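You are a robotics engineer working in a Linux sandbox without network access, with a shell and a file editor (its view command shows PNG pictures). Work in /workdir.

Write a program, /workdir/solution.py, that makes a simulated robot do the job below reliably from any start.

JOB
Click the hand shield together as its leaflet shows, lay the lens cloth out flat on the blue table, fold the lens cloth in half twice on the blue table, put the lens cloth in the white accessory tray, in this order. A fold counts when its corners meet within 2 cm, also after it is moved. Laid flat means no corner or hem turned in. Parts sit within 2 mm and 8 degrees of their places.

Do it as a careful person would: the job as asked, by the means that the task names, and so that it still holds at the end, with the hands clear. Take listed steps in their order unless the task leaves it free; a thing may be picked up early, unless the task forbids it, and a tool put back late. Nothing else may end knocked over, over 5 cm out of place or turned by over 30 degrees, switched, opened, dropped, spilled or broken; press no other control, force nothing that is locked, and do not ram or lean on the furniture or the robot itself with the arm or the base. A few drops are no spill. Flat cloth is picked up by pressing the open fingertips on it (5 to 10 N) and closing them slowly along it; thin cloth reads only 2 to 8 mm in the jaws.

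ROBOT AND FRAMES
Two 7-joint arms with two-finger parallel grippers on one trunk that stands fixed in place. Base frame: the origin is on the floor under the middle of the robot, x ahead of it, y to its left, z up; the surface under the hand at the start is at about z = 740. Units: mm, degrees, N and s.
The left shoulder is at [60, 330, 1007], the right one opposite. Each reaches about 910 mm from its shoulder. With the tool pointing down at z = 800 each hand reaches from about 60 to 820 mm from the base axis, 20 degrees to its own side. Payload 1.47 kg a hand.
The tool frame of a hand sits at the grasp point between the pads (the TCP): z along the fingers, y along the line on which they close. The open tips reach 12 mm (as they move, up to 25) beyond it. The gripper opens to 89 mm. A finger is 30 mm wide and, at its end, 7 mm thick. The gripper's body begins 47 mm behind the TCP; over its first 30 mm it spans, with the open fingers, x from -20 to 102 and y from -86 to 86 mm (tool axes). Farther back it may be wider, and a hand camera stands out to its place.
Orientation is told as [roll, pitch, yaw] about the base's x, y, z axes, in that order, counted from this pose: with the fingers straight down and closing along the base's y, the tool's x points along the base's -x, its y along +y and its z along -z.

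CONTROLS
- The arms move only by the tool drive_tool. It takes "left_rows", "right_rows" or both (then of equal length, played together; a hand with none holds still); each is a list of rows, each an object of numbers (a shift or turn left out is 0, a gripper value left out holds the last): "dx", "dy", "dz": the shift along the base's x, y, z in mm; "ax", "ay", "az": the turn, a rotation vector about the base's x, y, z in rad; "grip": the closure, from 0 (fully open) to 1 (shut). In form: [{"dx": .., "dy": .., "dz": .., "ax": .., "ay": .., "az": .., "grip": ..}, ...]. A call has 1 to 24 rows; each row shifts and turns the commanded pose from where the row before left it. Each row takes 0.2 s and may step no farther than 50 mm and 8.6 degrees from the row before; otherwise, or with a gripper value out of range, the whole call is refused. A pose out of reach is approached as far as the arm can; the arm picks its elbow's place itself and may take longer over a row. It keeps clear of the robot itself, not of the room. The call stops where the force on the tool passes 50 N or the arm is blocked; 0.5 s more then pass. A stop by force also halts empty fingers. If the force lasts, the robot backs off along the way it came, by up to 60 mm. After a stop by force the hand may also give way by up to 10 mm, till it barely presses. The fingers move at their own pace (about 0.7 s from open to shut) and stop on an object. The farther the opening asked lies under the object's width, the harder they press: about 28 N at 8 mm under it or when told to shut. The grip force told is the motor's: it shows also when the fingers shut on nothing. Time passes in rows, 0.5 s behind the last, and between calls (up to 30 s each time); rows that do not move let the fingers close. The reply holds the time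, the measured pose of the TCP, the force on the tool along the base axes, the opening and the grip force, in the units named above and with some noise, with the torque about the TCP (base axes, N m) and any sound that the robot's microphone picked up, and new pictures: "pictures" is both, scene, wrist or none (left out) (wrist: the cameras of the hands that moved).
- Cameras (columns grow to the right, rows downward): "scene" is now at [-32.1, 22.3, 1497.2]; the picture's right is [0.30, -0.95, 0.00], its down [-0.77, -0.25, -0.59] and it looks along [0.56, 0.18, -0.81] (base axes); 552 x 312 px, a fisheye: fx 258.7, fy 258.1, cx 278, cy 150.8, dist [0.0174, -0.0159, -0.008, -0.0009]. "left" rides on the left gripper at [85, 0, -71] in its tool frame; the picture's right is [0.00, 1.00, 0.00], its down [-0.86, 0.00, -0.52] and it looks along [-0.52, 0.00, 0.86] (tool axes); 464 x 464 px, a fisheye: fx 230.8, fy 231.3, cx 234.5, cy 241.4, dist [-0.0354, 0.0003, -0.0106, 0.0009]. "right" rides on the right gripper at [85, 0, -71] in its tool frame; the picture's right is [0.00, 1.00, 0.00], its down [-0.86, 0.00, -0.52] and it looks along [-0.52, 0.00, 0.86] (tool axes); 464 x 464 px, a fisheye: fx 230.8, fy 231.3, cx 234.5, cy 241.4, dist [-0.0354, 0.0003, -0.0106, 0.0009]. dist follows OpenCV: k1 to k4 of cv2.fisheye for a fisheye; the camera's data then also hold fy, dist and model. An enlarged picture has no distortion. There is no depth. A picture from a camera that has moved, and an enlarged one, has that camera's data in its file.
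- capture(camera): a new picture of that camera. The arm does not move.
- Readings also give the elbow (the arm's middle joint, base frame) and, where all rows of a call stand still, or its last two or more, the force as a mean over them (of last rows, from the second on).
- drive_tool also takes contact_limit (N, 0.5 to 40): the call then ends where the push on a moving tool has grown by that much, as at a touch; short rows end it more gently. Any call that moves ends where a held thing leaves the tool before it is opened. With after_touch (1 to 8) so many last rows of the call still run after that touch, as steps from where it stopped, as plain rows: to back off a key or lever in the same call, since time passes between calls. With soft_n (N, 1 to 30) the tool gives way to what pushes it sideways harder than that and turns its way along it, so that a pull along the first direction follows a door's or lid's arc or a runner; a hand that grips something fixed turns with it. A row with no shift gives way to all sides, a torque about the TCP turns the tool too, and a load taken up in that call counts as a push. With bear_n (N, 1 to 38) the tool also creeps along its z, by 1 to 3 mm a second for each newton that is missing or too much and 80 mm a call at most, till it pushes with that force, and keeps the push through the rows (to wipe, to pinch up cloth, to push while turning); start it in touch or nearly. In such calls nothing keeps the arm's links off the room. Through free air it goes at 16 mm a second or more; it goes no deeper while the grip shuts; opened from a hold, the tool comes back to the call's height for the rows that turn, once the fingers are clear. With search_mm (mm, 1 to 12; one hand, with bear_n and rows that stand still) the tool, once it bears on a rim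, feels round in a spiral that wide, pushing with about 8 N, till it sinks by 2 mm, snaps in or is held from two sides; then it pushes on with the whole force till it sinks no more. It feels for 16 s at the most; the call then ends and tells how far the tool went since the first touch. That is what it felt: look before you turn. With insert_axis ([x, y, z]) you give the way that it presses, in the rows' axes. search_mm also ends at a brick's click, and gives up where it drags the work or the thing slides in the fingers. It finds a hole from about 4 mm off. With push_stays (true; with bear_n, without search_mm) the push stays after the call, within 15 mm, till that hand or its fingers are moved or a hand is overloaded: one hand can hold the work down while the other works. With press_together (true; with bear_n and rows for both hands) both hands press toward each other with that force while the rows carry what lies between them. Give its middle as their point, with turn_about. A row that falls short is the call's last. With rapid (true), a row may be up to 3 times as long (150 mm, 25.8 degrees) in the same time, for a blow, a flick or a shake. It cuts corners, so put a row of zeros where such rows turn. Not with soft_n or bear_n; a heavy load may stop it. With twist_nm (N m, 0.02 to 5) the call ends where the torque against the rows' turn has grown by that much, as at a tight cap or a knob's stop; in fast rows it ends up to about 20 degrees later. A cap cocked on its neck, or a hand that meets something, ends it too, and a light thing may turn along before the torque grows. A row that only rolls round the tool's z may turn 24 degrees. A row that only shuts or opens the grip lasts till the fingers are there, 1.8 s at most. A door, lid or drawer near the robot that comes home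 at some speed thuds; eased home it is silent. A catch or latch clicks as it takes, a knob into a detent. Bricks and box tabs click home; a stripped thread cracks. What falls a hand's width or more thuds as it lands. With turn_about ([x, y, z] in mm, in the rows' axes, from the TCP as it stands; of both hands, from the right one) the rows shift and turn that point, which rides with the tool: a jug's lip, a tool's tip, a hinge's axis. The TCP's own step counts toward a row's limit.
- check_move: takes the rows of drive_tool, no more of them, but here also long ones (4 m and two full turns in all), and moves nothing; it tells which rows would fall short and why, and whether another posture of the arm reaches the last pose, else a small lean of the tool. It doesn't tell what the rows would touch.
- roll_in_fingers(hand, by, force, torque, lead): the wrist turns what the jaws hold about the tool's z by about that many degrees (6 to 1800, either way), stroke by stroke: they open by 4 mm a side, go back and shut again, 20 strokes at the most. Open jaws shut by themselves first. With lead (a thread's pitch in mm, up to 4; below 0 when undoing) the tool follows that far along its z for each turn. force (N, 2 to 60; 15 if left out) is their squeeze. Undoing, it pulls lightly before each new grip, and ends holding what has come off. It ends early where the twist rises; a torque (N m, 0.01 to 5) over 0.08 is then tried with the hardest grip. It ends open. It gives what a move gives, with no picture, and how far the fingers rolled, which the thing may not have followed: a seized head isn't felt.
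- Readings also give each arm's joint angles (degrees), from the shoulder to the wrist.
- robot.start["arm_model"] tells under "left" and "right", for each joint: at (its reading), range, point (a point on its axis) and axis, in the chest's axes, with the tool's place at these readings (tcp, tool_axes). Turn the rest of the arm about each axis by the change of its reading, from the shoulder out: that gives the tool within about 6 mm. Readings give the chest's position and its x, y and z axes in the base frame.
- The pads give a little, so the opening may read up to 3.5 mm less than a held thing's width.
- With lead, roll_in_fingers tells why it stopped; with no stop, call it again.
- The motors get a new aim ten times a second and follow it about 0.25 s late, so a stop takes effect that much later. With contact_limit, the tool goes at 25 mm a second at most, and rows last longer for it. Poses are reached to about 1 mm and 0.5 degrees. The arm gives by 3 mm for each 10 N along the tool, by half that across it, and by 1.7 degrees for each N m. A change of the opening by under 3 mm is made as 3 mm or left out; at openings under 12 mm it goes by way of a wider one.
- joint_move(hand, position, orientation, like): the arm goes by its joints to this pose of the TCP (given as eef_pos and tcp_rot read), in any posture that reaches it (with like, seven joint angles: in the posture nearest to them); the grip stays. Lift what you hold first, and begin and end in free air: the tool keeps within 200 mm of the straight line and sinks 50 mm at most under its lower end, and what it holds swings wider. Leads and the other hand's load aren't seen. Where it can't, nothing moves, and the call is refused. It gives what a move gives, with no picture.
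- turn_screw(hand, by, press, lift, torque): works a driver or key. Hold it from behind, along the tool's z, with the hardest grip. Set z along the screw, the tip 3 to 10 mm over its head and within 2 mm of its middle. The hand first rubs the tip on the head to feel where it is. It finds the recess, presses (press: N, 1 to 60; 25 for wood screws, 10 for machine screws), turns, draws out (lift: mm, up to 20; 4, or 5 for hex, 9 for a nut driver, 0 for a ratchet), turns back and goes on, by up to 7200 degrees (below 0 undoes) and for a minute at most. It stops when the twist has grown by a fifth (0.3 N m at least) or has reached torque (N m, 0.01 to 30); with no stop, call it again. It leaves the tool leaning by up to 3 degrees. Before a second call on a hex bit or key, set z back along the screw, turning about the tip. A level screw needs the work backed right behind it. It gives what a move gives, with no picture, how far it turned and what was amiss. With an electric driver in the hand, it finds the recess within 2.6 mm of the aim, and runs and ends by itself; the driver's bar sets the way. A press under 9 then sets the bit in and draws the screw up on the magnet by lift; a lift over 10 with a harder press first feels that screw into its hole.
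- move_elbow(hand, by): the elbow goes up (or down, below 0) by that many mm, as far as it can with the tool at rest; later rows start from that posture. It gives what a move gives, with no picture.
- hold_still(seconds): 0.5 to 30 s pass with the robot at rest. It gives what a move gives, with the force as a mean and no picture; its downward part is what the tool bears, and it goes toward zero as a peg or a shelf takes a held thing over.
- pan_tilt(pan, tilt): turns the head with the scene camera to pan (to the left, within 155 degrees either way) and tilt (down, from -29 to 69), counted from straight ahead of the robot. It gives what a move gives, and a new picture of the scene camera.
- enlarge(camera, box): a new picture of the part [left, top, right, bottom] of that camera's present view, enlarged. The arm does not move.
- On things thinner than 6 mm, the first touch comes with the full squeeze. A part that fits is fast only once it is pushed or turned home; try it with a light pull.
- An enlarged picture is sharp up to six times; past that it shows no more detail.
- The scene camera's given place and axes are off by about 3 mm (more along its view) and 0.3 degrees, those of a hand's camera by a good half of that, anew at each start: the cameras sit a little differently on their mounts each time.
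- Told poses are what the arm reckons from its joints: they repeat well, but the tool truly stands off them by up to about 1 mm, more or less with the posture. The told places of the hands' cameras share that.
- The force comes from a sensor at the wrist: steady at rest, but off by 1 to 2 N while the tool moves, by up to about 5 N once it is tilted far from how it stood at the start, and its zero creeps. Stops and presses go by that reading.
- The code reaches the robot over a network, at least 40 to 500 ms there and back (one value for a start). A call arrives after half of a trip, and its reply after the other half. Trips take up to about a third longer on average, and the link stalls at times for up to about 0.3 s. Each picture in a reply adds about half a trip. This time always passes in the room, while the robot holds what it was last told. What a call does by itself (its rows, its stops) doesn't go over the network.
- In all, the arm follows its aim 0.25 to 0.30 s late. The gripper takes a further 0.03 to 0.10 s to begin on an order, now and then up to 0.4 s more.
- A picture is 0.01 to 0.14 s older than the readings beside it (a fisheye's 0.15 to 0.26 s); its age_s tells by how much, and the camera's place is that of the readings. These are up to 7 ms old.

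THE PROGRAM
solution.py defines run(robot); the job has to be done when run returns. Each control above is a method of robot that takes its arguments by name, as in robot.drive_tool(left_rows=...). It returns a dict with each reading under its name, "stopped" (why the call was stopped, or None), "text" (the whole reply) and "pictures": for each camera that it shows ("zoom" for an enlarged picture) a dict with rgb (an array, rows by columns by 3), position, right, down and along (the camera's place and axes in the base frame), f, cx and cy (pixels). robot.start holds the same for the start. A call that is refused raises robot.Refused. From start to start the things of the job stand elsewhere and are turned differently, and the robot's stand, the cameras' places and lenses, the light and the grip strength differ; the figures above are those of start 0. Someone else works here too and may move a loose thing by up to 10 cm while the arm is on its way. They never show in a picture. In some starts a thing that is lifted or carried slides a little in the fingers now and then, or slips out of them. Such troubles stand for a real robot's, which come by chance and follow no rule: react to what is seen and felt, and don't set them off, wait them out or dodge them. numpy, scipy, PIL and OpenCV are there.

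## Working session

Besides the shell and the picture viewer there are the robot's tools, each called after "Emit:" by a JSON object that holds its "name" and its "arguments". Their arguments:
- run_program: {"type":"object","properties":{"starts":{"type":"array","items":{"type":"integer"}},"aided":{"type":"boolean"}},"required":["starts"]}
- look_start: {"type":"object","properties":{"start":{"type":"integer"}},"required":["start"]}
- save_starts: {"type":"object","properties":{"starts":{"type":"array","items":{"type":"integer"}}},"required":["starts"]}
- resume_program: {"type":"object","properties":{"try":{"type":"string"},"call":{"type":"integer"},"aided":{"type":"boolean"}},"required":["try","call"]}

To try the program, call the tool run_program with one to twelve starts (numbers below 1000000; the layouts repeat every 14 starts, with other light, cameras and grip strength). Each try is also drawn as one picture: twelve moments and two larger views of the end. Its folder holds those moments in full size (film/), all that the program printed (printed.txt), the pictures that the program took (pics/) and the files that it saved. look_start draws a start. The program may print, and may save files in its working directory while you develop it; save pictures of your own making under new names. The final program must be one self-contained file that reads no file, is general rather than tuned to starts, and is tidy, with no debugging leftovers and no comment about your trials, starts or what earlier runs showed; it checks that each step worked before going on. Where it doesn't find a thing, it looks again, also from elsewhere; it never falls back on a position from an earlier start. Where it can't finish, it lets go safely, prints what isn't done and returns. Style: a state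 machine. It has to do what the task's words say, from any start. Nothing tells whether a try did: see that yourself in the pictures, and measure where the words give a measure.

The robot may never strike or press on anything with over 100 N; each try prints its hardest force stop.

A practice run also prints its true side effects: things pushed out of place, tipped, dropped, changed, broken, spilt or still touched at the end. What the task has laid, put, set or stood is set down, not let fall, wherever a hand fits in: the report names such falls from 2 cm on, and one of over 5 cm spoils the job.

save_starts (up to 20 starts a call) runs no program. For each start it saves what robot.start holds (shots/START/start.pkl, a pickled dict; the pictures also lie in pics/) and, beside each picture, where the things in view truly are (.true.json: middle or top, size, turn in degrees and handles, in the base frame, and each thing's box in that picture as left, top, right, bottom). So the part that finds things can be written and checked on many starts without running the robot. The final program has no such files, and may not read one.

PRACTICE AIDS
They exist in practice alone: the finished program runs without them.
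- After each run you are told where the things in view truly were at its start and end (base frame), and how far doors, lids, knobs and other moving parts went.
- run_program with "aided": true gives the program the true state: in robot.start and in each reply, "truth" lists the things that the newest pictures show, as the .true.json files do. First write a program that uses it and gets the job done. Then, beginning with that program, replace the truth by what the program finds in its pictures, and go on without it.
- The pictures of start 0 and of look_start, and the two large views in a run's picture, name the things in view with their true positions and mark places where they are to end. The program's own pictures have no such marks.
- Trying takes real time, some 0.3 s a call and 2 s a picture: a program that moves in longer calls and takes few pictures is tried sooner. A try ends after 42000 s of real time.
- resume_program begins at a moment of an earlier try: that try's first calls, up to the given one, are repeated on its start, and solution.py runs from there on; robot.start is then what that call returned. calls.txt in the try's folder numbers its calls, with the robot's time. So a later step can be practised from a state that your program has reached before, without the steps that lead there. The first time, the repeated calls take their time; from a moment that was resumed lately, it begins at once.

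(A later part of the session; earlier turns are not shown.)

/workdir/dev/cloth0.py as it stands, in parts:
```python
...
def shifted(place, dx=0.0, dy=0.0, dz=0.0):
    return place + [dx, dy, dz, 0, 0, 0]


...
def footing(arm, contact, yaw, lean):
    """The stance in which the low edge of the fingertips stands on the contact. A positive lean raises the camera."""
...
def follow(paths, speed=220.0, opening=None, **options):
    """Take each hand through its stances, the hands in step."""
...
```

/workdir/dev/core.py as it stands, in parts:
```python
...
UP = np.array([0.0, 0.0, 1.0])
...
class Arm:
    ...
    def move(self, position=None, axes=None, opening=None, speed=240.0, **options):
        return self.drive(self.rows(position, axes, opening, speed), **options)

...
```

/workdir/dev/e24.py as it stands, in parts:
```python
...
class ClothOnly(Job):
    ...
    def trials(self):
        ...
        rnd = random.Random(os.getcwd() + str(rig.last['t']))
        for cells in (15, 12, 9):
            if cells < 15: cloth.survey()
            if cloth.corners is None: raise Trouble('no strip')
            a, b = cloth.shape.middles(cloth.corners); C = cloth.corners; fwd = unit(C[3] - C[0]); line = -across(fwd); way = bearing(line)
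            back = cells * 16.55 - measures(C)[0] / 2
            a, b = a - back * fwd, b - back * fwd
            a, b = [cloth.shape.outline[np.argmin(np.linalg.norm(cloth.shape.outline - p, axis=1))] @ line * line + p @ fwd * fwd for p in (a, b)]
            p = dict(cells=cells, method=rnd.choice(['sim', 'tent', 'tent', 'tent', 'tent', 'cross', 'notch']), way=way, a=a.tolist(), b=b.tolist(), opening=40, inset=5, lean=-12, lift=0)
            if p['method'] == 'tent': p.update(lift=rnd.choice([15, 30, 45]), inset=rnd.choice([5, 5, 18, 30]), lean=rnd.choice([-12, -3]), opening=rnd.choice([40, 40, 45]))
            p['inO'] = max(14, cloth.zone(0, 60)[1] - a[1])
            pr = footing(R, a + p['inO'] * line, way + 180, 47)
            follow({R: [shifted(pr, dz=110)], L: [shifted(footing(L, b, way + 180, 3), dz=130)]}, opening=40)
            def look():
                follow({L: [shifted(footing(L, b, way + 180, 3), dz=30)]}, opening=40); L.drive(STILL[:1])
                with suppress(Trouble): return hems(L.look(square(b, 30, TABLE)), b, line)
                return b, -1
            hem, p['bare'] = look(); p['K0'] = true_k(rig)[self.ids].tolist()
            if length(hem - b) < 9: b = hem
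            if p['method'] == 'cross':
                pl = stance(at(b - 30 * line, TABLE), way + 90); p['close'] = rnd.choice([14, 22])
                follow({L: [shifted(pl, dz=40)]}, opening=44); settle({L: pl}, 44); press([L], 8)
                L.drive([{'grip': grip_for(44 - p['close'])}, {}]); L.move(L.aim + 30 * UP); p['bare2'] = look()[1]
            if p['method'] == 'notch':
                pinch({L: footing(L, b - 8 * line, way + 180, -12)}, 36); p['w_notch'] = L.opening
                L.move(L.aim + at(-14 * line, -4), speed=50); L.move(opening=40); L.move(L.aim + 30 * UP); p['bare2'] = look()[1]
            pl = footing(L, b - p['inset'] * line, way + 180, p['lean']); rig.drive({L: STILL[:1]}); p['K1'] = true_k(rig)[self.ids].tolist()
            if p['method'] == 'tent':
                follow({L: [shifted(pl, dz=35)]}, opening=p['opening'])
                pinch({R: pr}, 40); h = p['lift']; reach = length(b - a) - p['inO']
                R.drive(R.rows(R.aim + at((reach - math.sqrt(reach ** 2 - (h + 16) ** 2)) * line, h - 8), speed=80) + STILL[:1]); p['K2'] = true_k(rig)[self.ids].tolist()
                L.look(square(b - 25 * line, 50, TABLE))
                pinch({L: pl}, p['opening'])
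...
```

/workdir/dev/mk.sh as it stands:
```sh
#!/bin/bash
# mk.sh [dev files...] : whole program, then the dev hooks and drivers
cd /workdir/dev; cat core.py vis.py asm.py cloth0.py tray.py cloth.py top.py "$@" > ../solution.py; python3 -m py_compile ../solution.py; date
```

```bash
cd /workdir/dev; cat top.py; cat dbg.py
```

```text
# ---------------------------------------------------------------- the job

SHIELD_STATES = "PREPARE SURVEY_BOARD FIND_PART STAND_GRIP_UP PICK_PART LINE_UP SEAT_PART CHECK_PART CLEAR_HANDS".split()
CLOTH_STATES = "JUDGE_CLOTH SPREAD_CLOTH LAY_BACK TURN_CLOTH SLIDE_CLOTH FOLD_ONCE FOLD_AGAIN STOW_CLOTH FREE_CLOTH".split()
State = Enum("State", SHIELD_STATES + ["MAKE_ROOM"] + CLOTH_STATES + ["RETURN_TRAY", "WITHDRAW", "DONE"])
CLOTH_STEPS = ("lay the lens cloth out flat", "fold it in half", "fold it in half again", "put it in the tray")
PATIENCE = 2600.0


class Job:
    """The state machine. Each state is the method of its name, which gives the next state or raises a Trouble."""

    def __init__(self, robot):
        self.rig = Rig(robot)
        self.shield = self.tray = self.cloth = None
        self.troubles = Counter()
        self.tries = self.rounds = self.slides = self.cloth_steps = 0
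        self.passes = []

    def run(self):
        state = State.PREPARE
        while state is not State.DONE:
            try:
                state = getattr(self, state.name.lower())()
            except (Trouble, self.rig.robot.Refused) as trouble:
                print(f"{state.name}: {trouble}")
                self.troubles[state] += 1
                state = self.recover(state)
        undone = self.undone()
        print("Not done: " + "; ".join(undone) if undone else "The job is done.")

    def recover(self, state):
        """The state that follows a trouble."""
        if state.name in SHIELD_STATES:
            if self.troubles.total() > 14:
                return State.WITHDRAW
            if state is State.PREPARE:
                return state
            again = state in (State.LINE_UP, State.SEAT_PART) and self.shield.holding and not self.rig.snapped
            return State.LINE_UP if again and self.tries < 3 else State.CLEAR_HANDS
        if state.name in CLOTH_STATES:
            lost = max(self.troubles[State.JUDGE_CLOTH], self.troubles[State.FREE_CLOTH]) > 5
            return State.RETURN_TRAY if lost else State.FREE_CLOTH
        if self.troubles[state] < 3:
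            return state
        return {State.MAKE_ROOM: State.RETURN_TRAY, State.RETURN_TRAY: State.WITHDRAW, State.WITHDRAW: State.DONE}[state]

    def undone(self):
        steps = [f"put in the {part.model.name}" for part in (self.shield.todo if self.shield else PARTS)]
        steps += CLOTH_STEPS[self.cloth_steps:]
        if self.tray and self.tray.home and not self.tray.stands_at(self.tray.home):
            steps.append("put the tray back")
        return steps

    # ---- the hand shield

    def prepare(self):
        for arm in self.rig.arms:
            calibrate(arm)
        self.shield = Shield(self.rig)
        self.shield.helper.park()
        return State.SURVEY_BOARD

    def survey_board(self):
        if self.troubles.total() >= 9:
            return State.WITHDRAW
        self.shield.survey()
        self.shield.check()
        return self.next_part()

    def next_part(self):
        return State.FIND_PART if self.shield.todo else State.MAKE_ROOM

    def find_part(self):
        self.shield.find()
        return State.STAND_GRIP_UP if self.shield.part.model is GRIP and self.shield.found.tilt > 45 else State.PICK_PART

    def stand_grip_up(self):
        self.shield.stand_up()
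        return State.SURVEY_BOARD

    def pick_part(self):
        self.tries = 0
        return State.SEAT_PART if self.shield.pick() else State.LINE_UP

    def line_up(self):
        tries, self.tries = self.tries, 3
        if not self.shield.size_up():
            raise Trouble("the part has slid in the fingers")
        self.shield.line_up()
        self.tries = tries + 1
        self.shield.enter()
        return State.SEAT_PART

    def seat_part(self):
        self.shield.seat()
        return State.CHECK_PART

    def check_part(self):
        if not self.shield.check():
            raise Trouble("the part does not sit in its place")
        return self.next_part()

    def clear_hands(self):
        shield = self.shield
        for arm in (shield.arm, shield.helper):
            if arm.loaded and not self.rig.snapped and not (arm is shield.arm and shield.helper.loaded):
                shield.put_back(arm)
            elif arm.position[2] < 1000:
                shield.let_go(arm)
            if arm is shield.helper or shield.helper.loaded:
                arm.park()
        return State.SURVEY_BOARD

    # ---- the lens cloth

    def make_room(self):
        rig = self.rig
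        rig.right.park()
        if self.cloth is None:
            zone = Zone(rig.left, self.shield.outline)
            self.tray = Tray(rig, zone)
            self.cloth = Cloth(rig, zone, self.tray)
        self.tray.slide_to(self.tray.aside)
        return State.JUDGE_CLOTH

    def judge_cloth(self):
        """Look at the cloth and choose what brings it nearer to lying flat."""
        cloth, self.cloth_steps = self.cloth, 0
        if self.rig.last["t"] > PATIENCE:
            return State.RETURN_TRAY
        cloth.survey()
        if cloth.spread_out and not cloth.placed and self.slides < 4:
            return State.SLIDE_CLOTH
        self.slides = 0
        if cloth.flat:
            self.cloth_steps = 1
            return State.FOLD_ONCE
        if not cloth.spread_out or len(self.passes) >= 6:
            return State.SPREAD_CLOTH
        laid = [State.LAY_BACK] * (1 if cloth.side_turned_in else 2)
        return State.TURN_CLOTH if self.passes[-len(laid):] == laid else State.LAY_BACK

    def spread_cloth(self):
        self.rounds, self.passes = self.rounds + 1, []
        self.cloth.trail(other=self.rounds % 2 == 0)
        self.cloth.take_tail()
        self.cloth.take_next_corner()
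        self.cloth.spread()
        return State.JUDGE_CLOTH

    def lay_back(self):
        self.passes.append(State.LAY_BACK)
        self.cloth.lay_back(dab=self.passes[-2:] == 2 * [State.LAY_BACK])
        return State.JUDGE_CLOTH

    def turn_cloth(self):
        self.passes.append(State.TURN_CLOTH)
        self.cloth.turn_round()
        return State.JUDGE_CLOTH

    def slide_cloth(self):
        self.slides += 1
        self.cloth.slide()
        return State.JUDGE_CLOTH

    def fold_once(self):
        self.passes = []
        self.cloth.fold_once()
        self.cloth.survey()
        if not self.cloth.halved:
            raise Trouble("the halves do not lie on each other")
        self.cloth_steps = 2
        return State.FOLD_AGAIN

    def fold_again(self):
        self.cloth.fold_again()
        self.tray.slide_to(self.tray.aside)
        self.cloth.survey()
        if not self.cloth.quartered:
            raise Trouble("the quarters do not lie on each other")
        self.cloth_steps = 3
        return State.STOW_CLOTH

    def stow_cloth(self):
        self.cloth.stow()
        if not self.cloth.stowed:
            raise Trouble("the cloth does not lie folded in the tray")
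        self.cloth_steps = 4
        return State.RETURN_TRAY

    def free_cloth(self):
        self.cloth.set_down()
        return State.JUDGE_CLOTH

    def return_tray(self):
        if self.tray and self.tray.home:
            self.tray.slide_to(self.tray.home)
        return State.WITHDRAW

    def withdraw(self):
        for arm in self.rig.arms:
            if arm.position[2] < TABLE + 120:
                arm.drive(arm.rows(opening=min(arm.opening + 12, 88)) + arm.rows(arm.aim + 90 * UP))
            arm.park()
        return State.DONE


def run(robot):
    Job(robot).run()
# ---- development only
import os, pickle
def log(*a):
    with open('log.txt', 'a') as f: print(*a, file=f)
def keep(name, obj):
    pickle.dump(obj, open(name + '.pkl', 'wb'))
def truth(o, name):
    for t in o.get('truth') or []:
        if t['name'] == name: return t
_note = Rig.note
def _n(self, r):
    _note(self, r)
    s = 't%.1f' % r.get('t', -1)
    for a in self.arms:
        k = np.r_[a.position * 8, a.opening, a.axes.ravel() * 50, a.force]
        if np.abs(getattr(a, '_k', 1e9) - k).max() > 1.5:
            a._k = k
            s += f" {a.name[0]} {a.reading('eef_pos')} {a.reading('tcp_rot')} F{a.reading('wrist_force')} T{a.reading('torque')} w{a.opening}/{a.reading('grasp_force')} J{[int(j) for j in a.reading('joint angles')]}".replace(', ', ',')
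    known = ('t:', 'left_', 'right_', 'chest', 'head', 'pictures', 'left joints', 'right joints', 'stops so')
    extra = [l for l in r.get('text', '').split('\n') if not l.startswith(known)]
    log(s, str(r.get('stopped') or '')[:70], ' | '.join(l[:200] for l in extra if l != r.get('stopped')))
    return r
Rig.note = _n
SEEN = {'n': 0, 'truth': None}
def _cap(self, camera):
    r = self.robot.capture(camera=camera); SEEN['truth'] = r.get('truth'); return r['pictures'][camera]
def _enl(self, camera, box):
    r = self.robot.enlarge(camera=camera, box=box); SEEN['truth'] = r.get('truth'); return r['pictures']['zoom']
Rig.capture, Rig.enlarge = _cap, _enl
_look = Arm.look
def _l(self, points=None):
    import inspect
    pic = _look(self, points); SEEN['n'] += 1
    names = [f.function for f in inspect.stack()[1:3]]; tag = '%03d_%s' % (SEEN['n'], names[1] if names[0] in ('look_down', 'see', 'look_over') else names[0])
    keep('p_' + tag, (pic, self.position, self.axes, self.opening, SEEN['truth']))
    log('  pic', tag, *[f"{t['name'].split()[1]}{t['centre']}y{t['yaw']}t{t['tilt']}".replace('.0', '').replace(', ', ',') for t in SEEN['truth'] or [] if any(k in t['name'] for k in ('glass', 'shield'))] if LOG_PARTS else [cloth_line(SEEN['truth'])])
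    return pic
Arm.look = _l
LOG_PARTS = True
_fit = Model.fit
def _f(self, pic, pose, free=(0, 1, 5), reaches=(8, 4, 2, 1.5), front=np.inf):
    import inspect
    p, s = _fit(self, pic, pose, free, reaches, front)
    if inspect.stack()[1].function != 'locate':
        d = pose.inverse() @ p; log('    fit', self.name, np.round(p.origin, 1), 'yaw %.1f' % p.yaw, 'moved', np.round(d.origin, 2), np.round(np.degrees(rotvec(d.axes)), 1), 'share %.2f' % s)
    return p, s
Model.fit = _f
_loc = Model.locate
def _lc(self, pic, *guess):
    p, s = _loc(self, pic, *guess); log('    locate', self.name, np.round(p(self.size * UP / 2), 1), 'yaw %.1f tilt %.1f share %.2f' % (p.yaw, p.tilt, s)); return p, s
Model.locate = _lc
def cloth_line(T):
    t = next((t for t in T or [] if t['name'] == 'lens cloth'), None)
    if not t: return ''
    k = np.array(t['own_corners']); k = (k - np.r_[SEEN.get('o', (0, 0)), 740]).round().astype(int)
    D = lambda i, j: length(k[i] - k[j])
    return 'cloth %s top %d open %.2f pairs %d %d | %d %d all %d' % (str(k.tolist()).replace(', ', ','), t['top_z'] - 740, t['lies_open'], D(0, 1), D(2, 3), D(1, 2), D(3, 0), max(D(i, j) for i in range(4) for j in range(i)))
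def ct(rig, tag):
    log('  ct', tag, cloth_line(rig.last.get('truth')))
def peek(rig, tag, xy, h=150):
    pic = SEEN.get('scene') or rig.capture('scene'); SEEN['scene'] = pic
    rig.enlarge('scene', box_round(pic, np.r_[square(xy, 180, TABLE), square(xy, 160, TABLE + h)])); log('  peek', tag, cloth_line(SEEN['truth']))
import traceback
def _wrap_method(cls, name, after=None):
    f = getattr(cls, name)
    def g(self, *a, **k):
        r = f(self, *a, **k); after(self, r, *a, **k); return r
    setattr(cls, name, g)
def _shape_line(self, r):
    s = '  shape t%.0f area %.2f' % (self.rig.last['t'], self.shape.area / SIDE ** 2)
    if self.corners is not None:
        s += ' rect %s size %s misfit %s' % (str(np.round(self.corners - self.zone.origin).astype(int).tolist()).replace(', ', ','), np.round(measures(self.corners)), np.round(self.shape.misfit(self.corners)))
    log(s)
_wrap_method(Cloth, 'survey', _shape_line)
_wrap_method(Cloth, 'stretch', lambda s, r: log('  stretch', round(s.span), round(r)))
for _m in ('trail', 'comb', 'hang', 'stow'):
    _wrap_method(Cloth, _m, (lambda m: lambda s, r, *a, **k: ct(s.rig, m))(_m))
def _zone(self, r, *a):
    SEEN['o'] = self.origin; log('zone', self.origin)
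_wrap_method(Zone, '__init__', _zone)
_pinch, _hems, _rub = pinch, hems, rub
def pinch(places, opening):
    r = _pinch(places, opening); log('  pinch', opening, *['%s%s=%.1f' % (a.name[0], np.round(p[:2] - SEEN.get('o', 0)).astype(int), a.opening) for a, p in places.items()]); return r
def hems(*a):
    r = _hems(*a); log('  hems', np.round(r[0] - SEEN['o'], 1), round(r[1], 1)); return r
def rub(arm, place, opening, shift, spin=0.0):
    log('  rub', np.round(place[:2] - SEEN['o']), np.round(shift), round(spin)); return _rub(arm, place, opening, shift, spin)
def _state(name):
    f = getattr(Job, name)
    def g(self):
        global LOG_PARTS
        LOG_PARTS = name.upper() in SHIELD_STATES
        log('==', name.upper(), 't%.0f' % self.rig.last['t'])
        try: return f(self)
        except (Trouble, self.rig.robot.Refused) as e:
            log('!!', str(e)[:150]); raise
        except Exception as e:
            log('!! CRASH', traceback.format_exc()); raise Trouble('crash')
    setattr(Job, name, g)
for _s in State:
    if _s is not State.DONE: _state(_s.name.lower())
def corner_shot(cloth, k, off):
    L, c = cloth.left, cloth.corners[k]; axes = tool(270)
    L.travel(at(c + off, TABLE + 150) - axes @ CAMERA_IN_TOOL, axes); L.look(square(c - 0.25 * np.array(off), 38, TABLE))
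```

```bash
cd /workdir/dev; python3 - <<'E'
s=open('e24.py').read()
s=s.replace("""            follow({R: [shifted(pr, dz=110)], L: [shifted(footing(L, b, way + 180, 3), dz=130)]}, opening=40)
            def look():""","""            if p['method'] == 'cross': follow({L: [shifted(footing(L, b, way + 180, 3), dz=130)]}, opening=40)
            else: follow({R: [shifted(pr, dz=110)], L: [shifted(footing(L, b, way + 180, 3), dz=130)]}, opening=40)
            def look():""")
s=s.replace("""L.move(L.aim + 30 * UP); p['bare2'] = look()[1]
            if p['method'] == 'notch':""","""L.move(L.aim + 30 * UP); p['bare2'] = look()[1]
                follow({R: [shifted(pr, dz=110)]}, opening=40)
            if p['method'] == 'notch':""")
open('e24.py','w').write(s)
E
cat t22.py; ./mk.sh dbg.py e24.py; cd /tmp && python3 /workdir/dev/t22.py 0,1,7 2>&1 | tail -40
```

```text
import sys; sys.argv=[sys.argv[0],sys.argv[1],'none']
src=open('/workdir/dev/t21.py').read()
src+='''
    only=[]
    S.true_k=lambda rig: np.zeros((4,3)); POLY['bare']=[0]*50
    J=S.ClothOnly.__new__(S.ClothOnly); J.rig,J.cloth,J.ids=rig,C,[0,1,2,3]
    step('dab', sq(170, 160, 250, 280, -8), lambda: C.lay_back(True))
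    step('trials', sq(160, 125, 300, 150, 7), J.trials)
'''
exec(src)
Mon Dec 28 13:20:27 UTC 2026
  t330 l [101 208  31] lean 2 margin 40 J[  1  -5  32 103] gap (76, 4, 5, '[120  51 137]')
  t331 l [101 208  31] lean 2 margin 40 J[  1  -5  32 102] gap (76, 4, 5, '[120  51 137]')
  t332 l [105 175  36] lean 2 margin 40 J[ 4  4 32 96] gap (64, 4, 6, '[120  51 137]')
  t333 r [118  70  14] lean 46 margin 54 J[   8   74   33 -120] gap (60, 4, 5, '[120  52  31]')
  t335 r [118  70  10] lean 46 margin 53 J[   4   77   35 -121] gap (61, 4, 5, '[120  52  27]')
  t337 r [118  70  22] lean 46 margin 54 J[   2   77   36 -120] gap (59, 4, 5, '[120  52  39]')
  t338 r [117  74  29] lean 46 margin 55 J[   1   77   36 -119] gap (56, 4, 5, '[120  56  46]')
  t339 l [105 175   3] lean 2 margin 40 J[ 3  5 26 95] gap (56, 4, 5, '[120  56  46]')
  t341 l [105 175   1] lean 2 margin 40 J[ 1  5 26 95] gap (57, 4, 5, '[120  56  46]')
  t342 l [105 175  13] lean 2 margin 40 J[ 1  5 28 95] gap (57, 4, 5, '[120  56  46]')
  t343 l [105 175  36] lean 2 margin 40 J[ 0  5 32 95] r [118  69  45] lean 46 margin 56 J[   0   76   37 -117] gap (59, 4, 5, '[120  53  54]')
  t344 l [105 175  36] lean 2 margin 40 J[ 0  5 32 95] r [118  69  45] lean 46 margin 57 J[   0   76   37 -117] gap (61, 4, 5, '[120  51  62]')
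  t346 l [105 175   5] lean 2 margin 40 J[ 0  6 27 95] r [118  69  14] lean 46 margin 53 J[   1   78   36 -121] gap (61, 4, 5, '[120  51  31]')
  t349 l [105 175  61] lean 2 margin 40 J[ 0  4 36 96] r [118  69  70] lean 46 margin 56 J[  -1   74   39 -114] gap (61, 4, 5, '[120  51  57]')
  t351 r [  10 -150  150] lean 14 margin 42 J[ -6  16  41 -69] gap (74, 4, 5, '[120  39 109]')
  t354 r [  10 -230  250] lean 0 margin 43 J[  1   0  70 -10] gap (200, 3, 5, '[  10 -167  189]')
  t357 l [104 195 246] lean 5 margin 41 J[-3 -1 62  2] gap (253, 5, 5, '[  10 -230  275]')
  t361 l [150 214 131] lean 2 margin 51 J[ 0 -3 51 99] r [167  74 120] lean 46 margin 55 J[   9   57   40 -101] gap (82, 4, 5, '[170  56 137]')
  t362 l [150 214  31] lean 2 margin 50 J[  0  -5  35 101] gap (77, 4, 5, '[170  56 137]')
  t363 l [150 214  31] lean 2 margin 50 J[  0  -5  35 101] gap (77, 4, 5, '[170  56 137]')
  t364 l [150 214  31] lean 2 margin 50 J[  0  -5  35 101] gap (77, 4, 5, '[170  56 137]')
  t365 l [154 181  36] lean 2 margin 51 J[ 3  3 35 96] gap (65, 4, 6, '[170  56 137]')
  t366 r [167  75  14] lean 46 margin 61 J[   8   65   36 -113] gap (61, 4, 5, '[169  57  31]')
  t368 r [167  75  10] lean 46 margin 60 J[   4   69   38 -114] gap (62, 4, 5, '[169  57  27]')
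  t369 r [167  75  22] lean 46 margin 60 J[   3   69   39 -113] gap (60, 4, 5, '[169  57  39]')
  t371 r [165  89  59] lean 46 margin 62 J[   0   67   41 -108] gap (47, 4, 5, '[168  71  76]')
  t372 l [154 181   3] lean 2 margin 50 J[ 2  3 30 95] gap (48, 4, 5, '[168  71  76]')
  t374 l [154 181   1] lean 2 margin 50 J[ 1  4 30 95] gap (49, 4, 5, '[168  71  76]')
  t376 l [154 181  13] lean 2 margin 50 J[ 1  4 32 95] gap (49, 4, 5, '[168  71  76]')
  t377 l [154 181  36] lean 2 margin 50 J[ 0  4 35 95] r [167  74  45] lean 46 margin 63 J[   1   69   41 -111] gap (55, 4, 5, '[169  64  69]')
  t378 l [154 181  36] lean 2 margin 51 J[ 0  4 35 95] r [167  74  45] lean 46 margin 63 J[   0   69   41 -111] gap (62, 4, 5, '[170  56  62]')
  t379 l [154 181  13] lean 2 margin 50 J[ 0  5 32 94] r [167  74  22] lean 46 margin 60 J[   1   70   40 -114] gap (62, 4, 5, '[170  56  39]')
  t382 l [-48 161 156] lean 2 margin 21 J[ 1  4 60 94] r [-48  55 165] lean 46 margin 50 J[   5   84   21 -106] gap (60, 4, 5, '[  6  37 185]')
  t384 l [ 15 161  69] lean 2 margin 14 J[ 0  4 37 92] r [15 55 78] lean 46 margin 48 J[   0   95   27 -124] gap (60, 4, 5, '[ -6  37 101]')
  t387 l [178 161  12] lean 2 margin 27 J[ 0  5 34 89] r [178  55  21] lean 46 margin 51 J[  -3   80   37 -116] gap (60, 4, 5, '[111  37  60]')
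  t388 l [178 162  82] lean 2 margin 56 J[ 0  4 44 90] r [178  33  82] lean 46 margin 58 J[  -3   74   39 -111] gap (60, 4, 5, '[178  37  38]')
  t391 r [  10 -150  150] lean 14 margin 42 J[ -6  16  41 -62] gap (109, 4, 5, '[178 -10 132]')
  t393 r [  10 -230  250] lean 0 margin 43 J[  1   0  70 -10] gap (205, 3, 5, '[  10 -169  191]')
  t396 l [104 195 246] lean 5 margin 52 J[-2  0 62  2] gap (244, 3, 5, '[  10 -230  275]')
  t397 l [104 195 246] lean 5 margin 52 J[-1  0 62  2] gap (253, 5, 5, '[  10 -230  275]')
```

```bash
cd /tmp && sed -e "s/rnd.choice(\['sim', 'tent', 'tent', 'tent', 'tent', 'cross', 'notch'\])/{15:'cross',12:'notch',9:'sim'}[cells]/" /workdir/dev/e24.py > /workdir/dev/e24f.py && cd /workdir/dev && ./mk.sh dbg.py e24f.py && cd /tmp && python3 /workdir/dev/t22.py 0,1,7 2>&1 | python3 -c "
import sys,re
for l in sys.stdin:
    m=re.search(r'gap \((-?\d+)',l); ms=[int(x) for x in re.findall(r'margin (-?\d+)',l)]
    if not l.startswith('  t') or (m and int(m.group(1))<25) or (ms and min(ms)<8): print(l.rstrip())
"; cd /workdir/dev; rm e24f.py; ./mk.sh dbg.py e24.py
```

```text
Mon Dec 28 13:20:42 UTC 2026
==== layout 0
  joint_move right [ 330. -480. 1020.]
-- dab
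-- trials
==== layout 1
  joint_move left [566. 532. 991.]
-- round
-- lay
-- slide
True True False
-- turn
-- fold1
True True
-- fold2
True
-- stow
True
-- dab
-- trials
==== layout 7
-- round
-- lay
-- slide
True True False
-- turn
-- fold1
True True
-- fold2
True
-- stow
True
-- dab
-- trials
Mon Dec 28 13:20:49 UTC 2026
```

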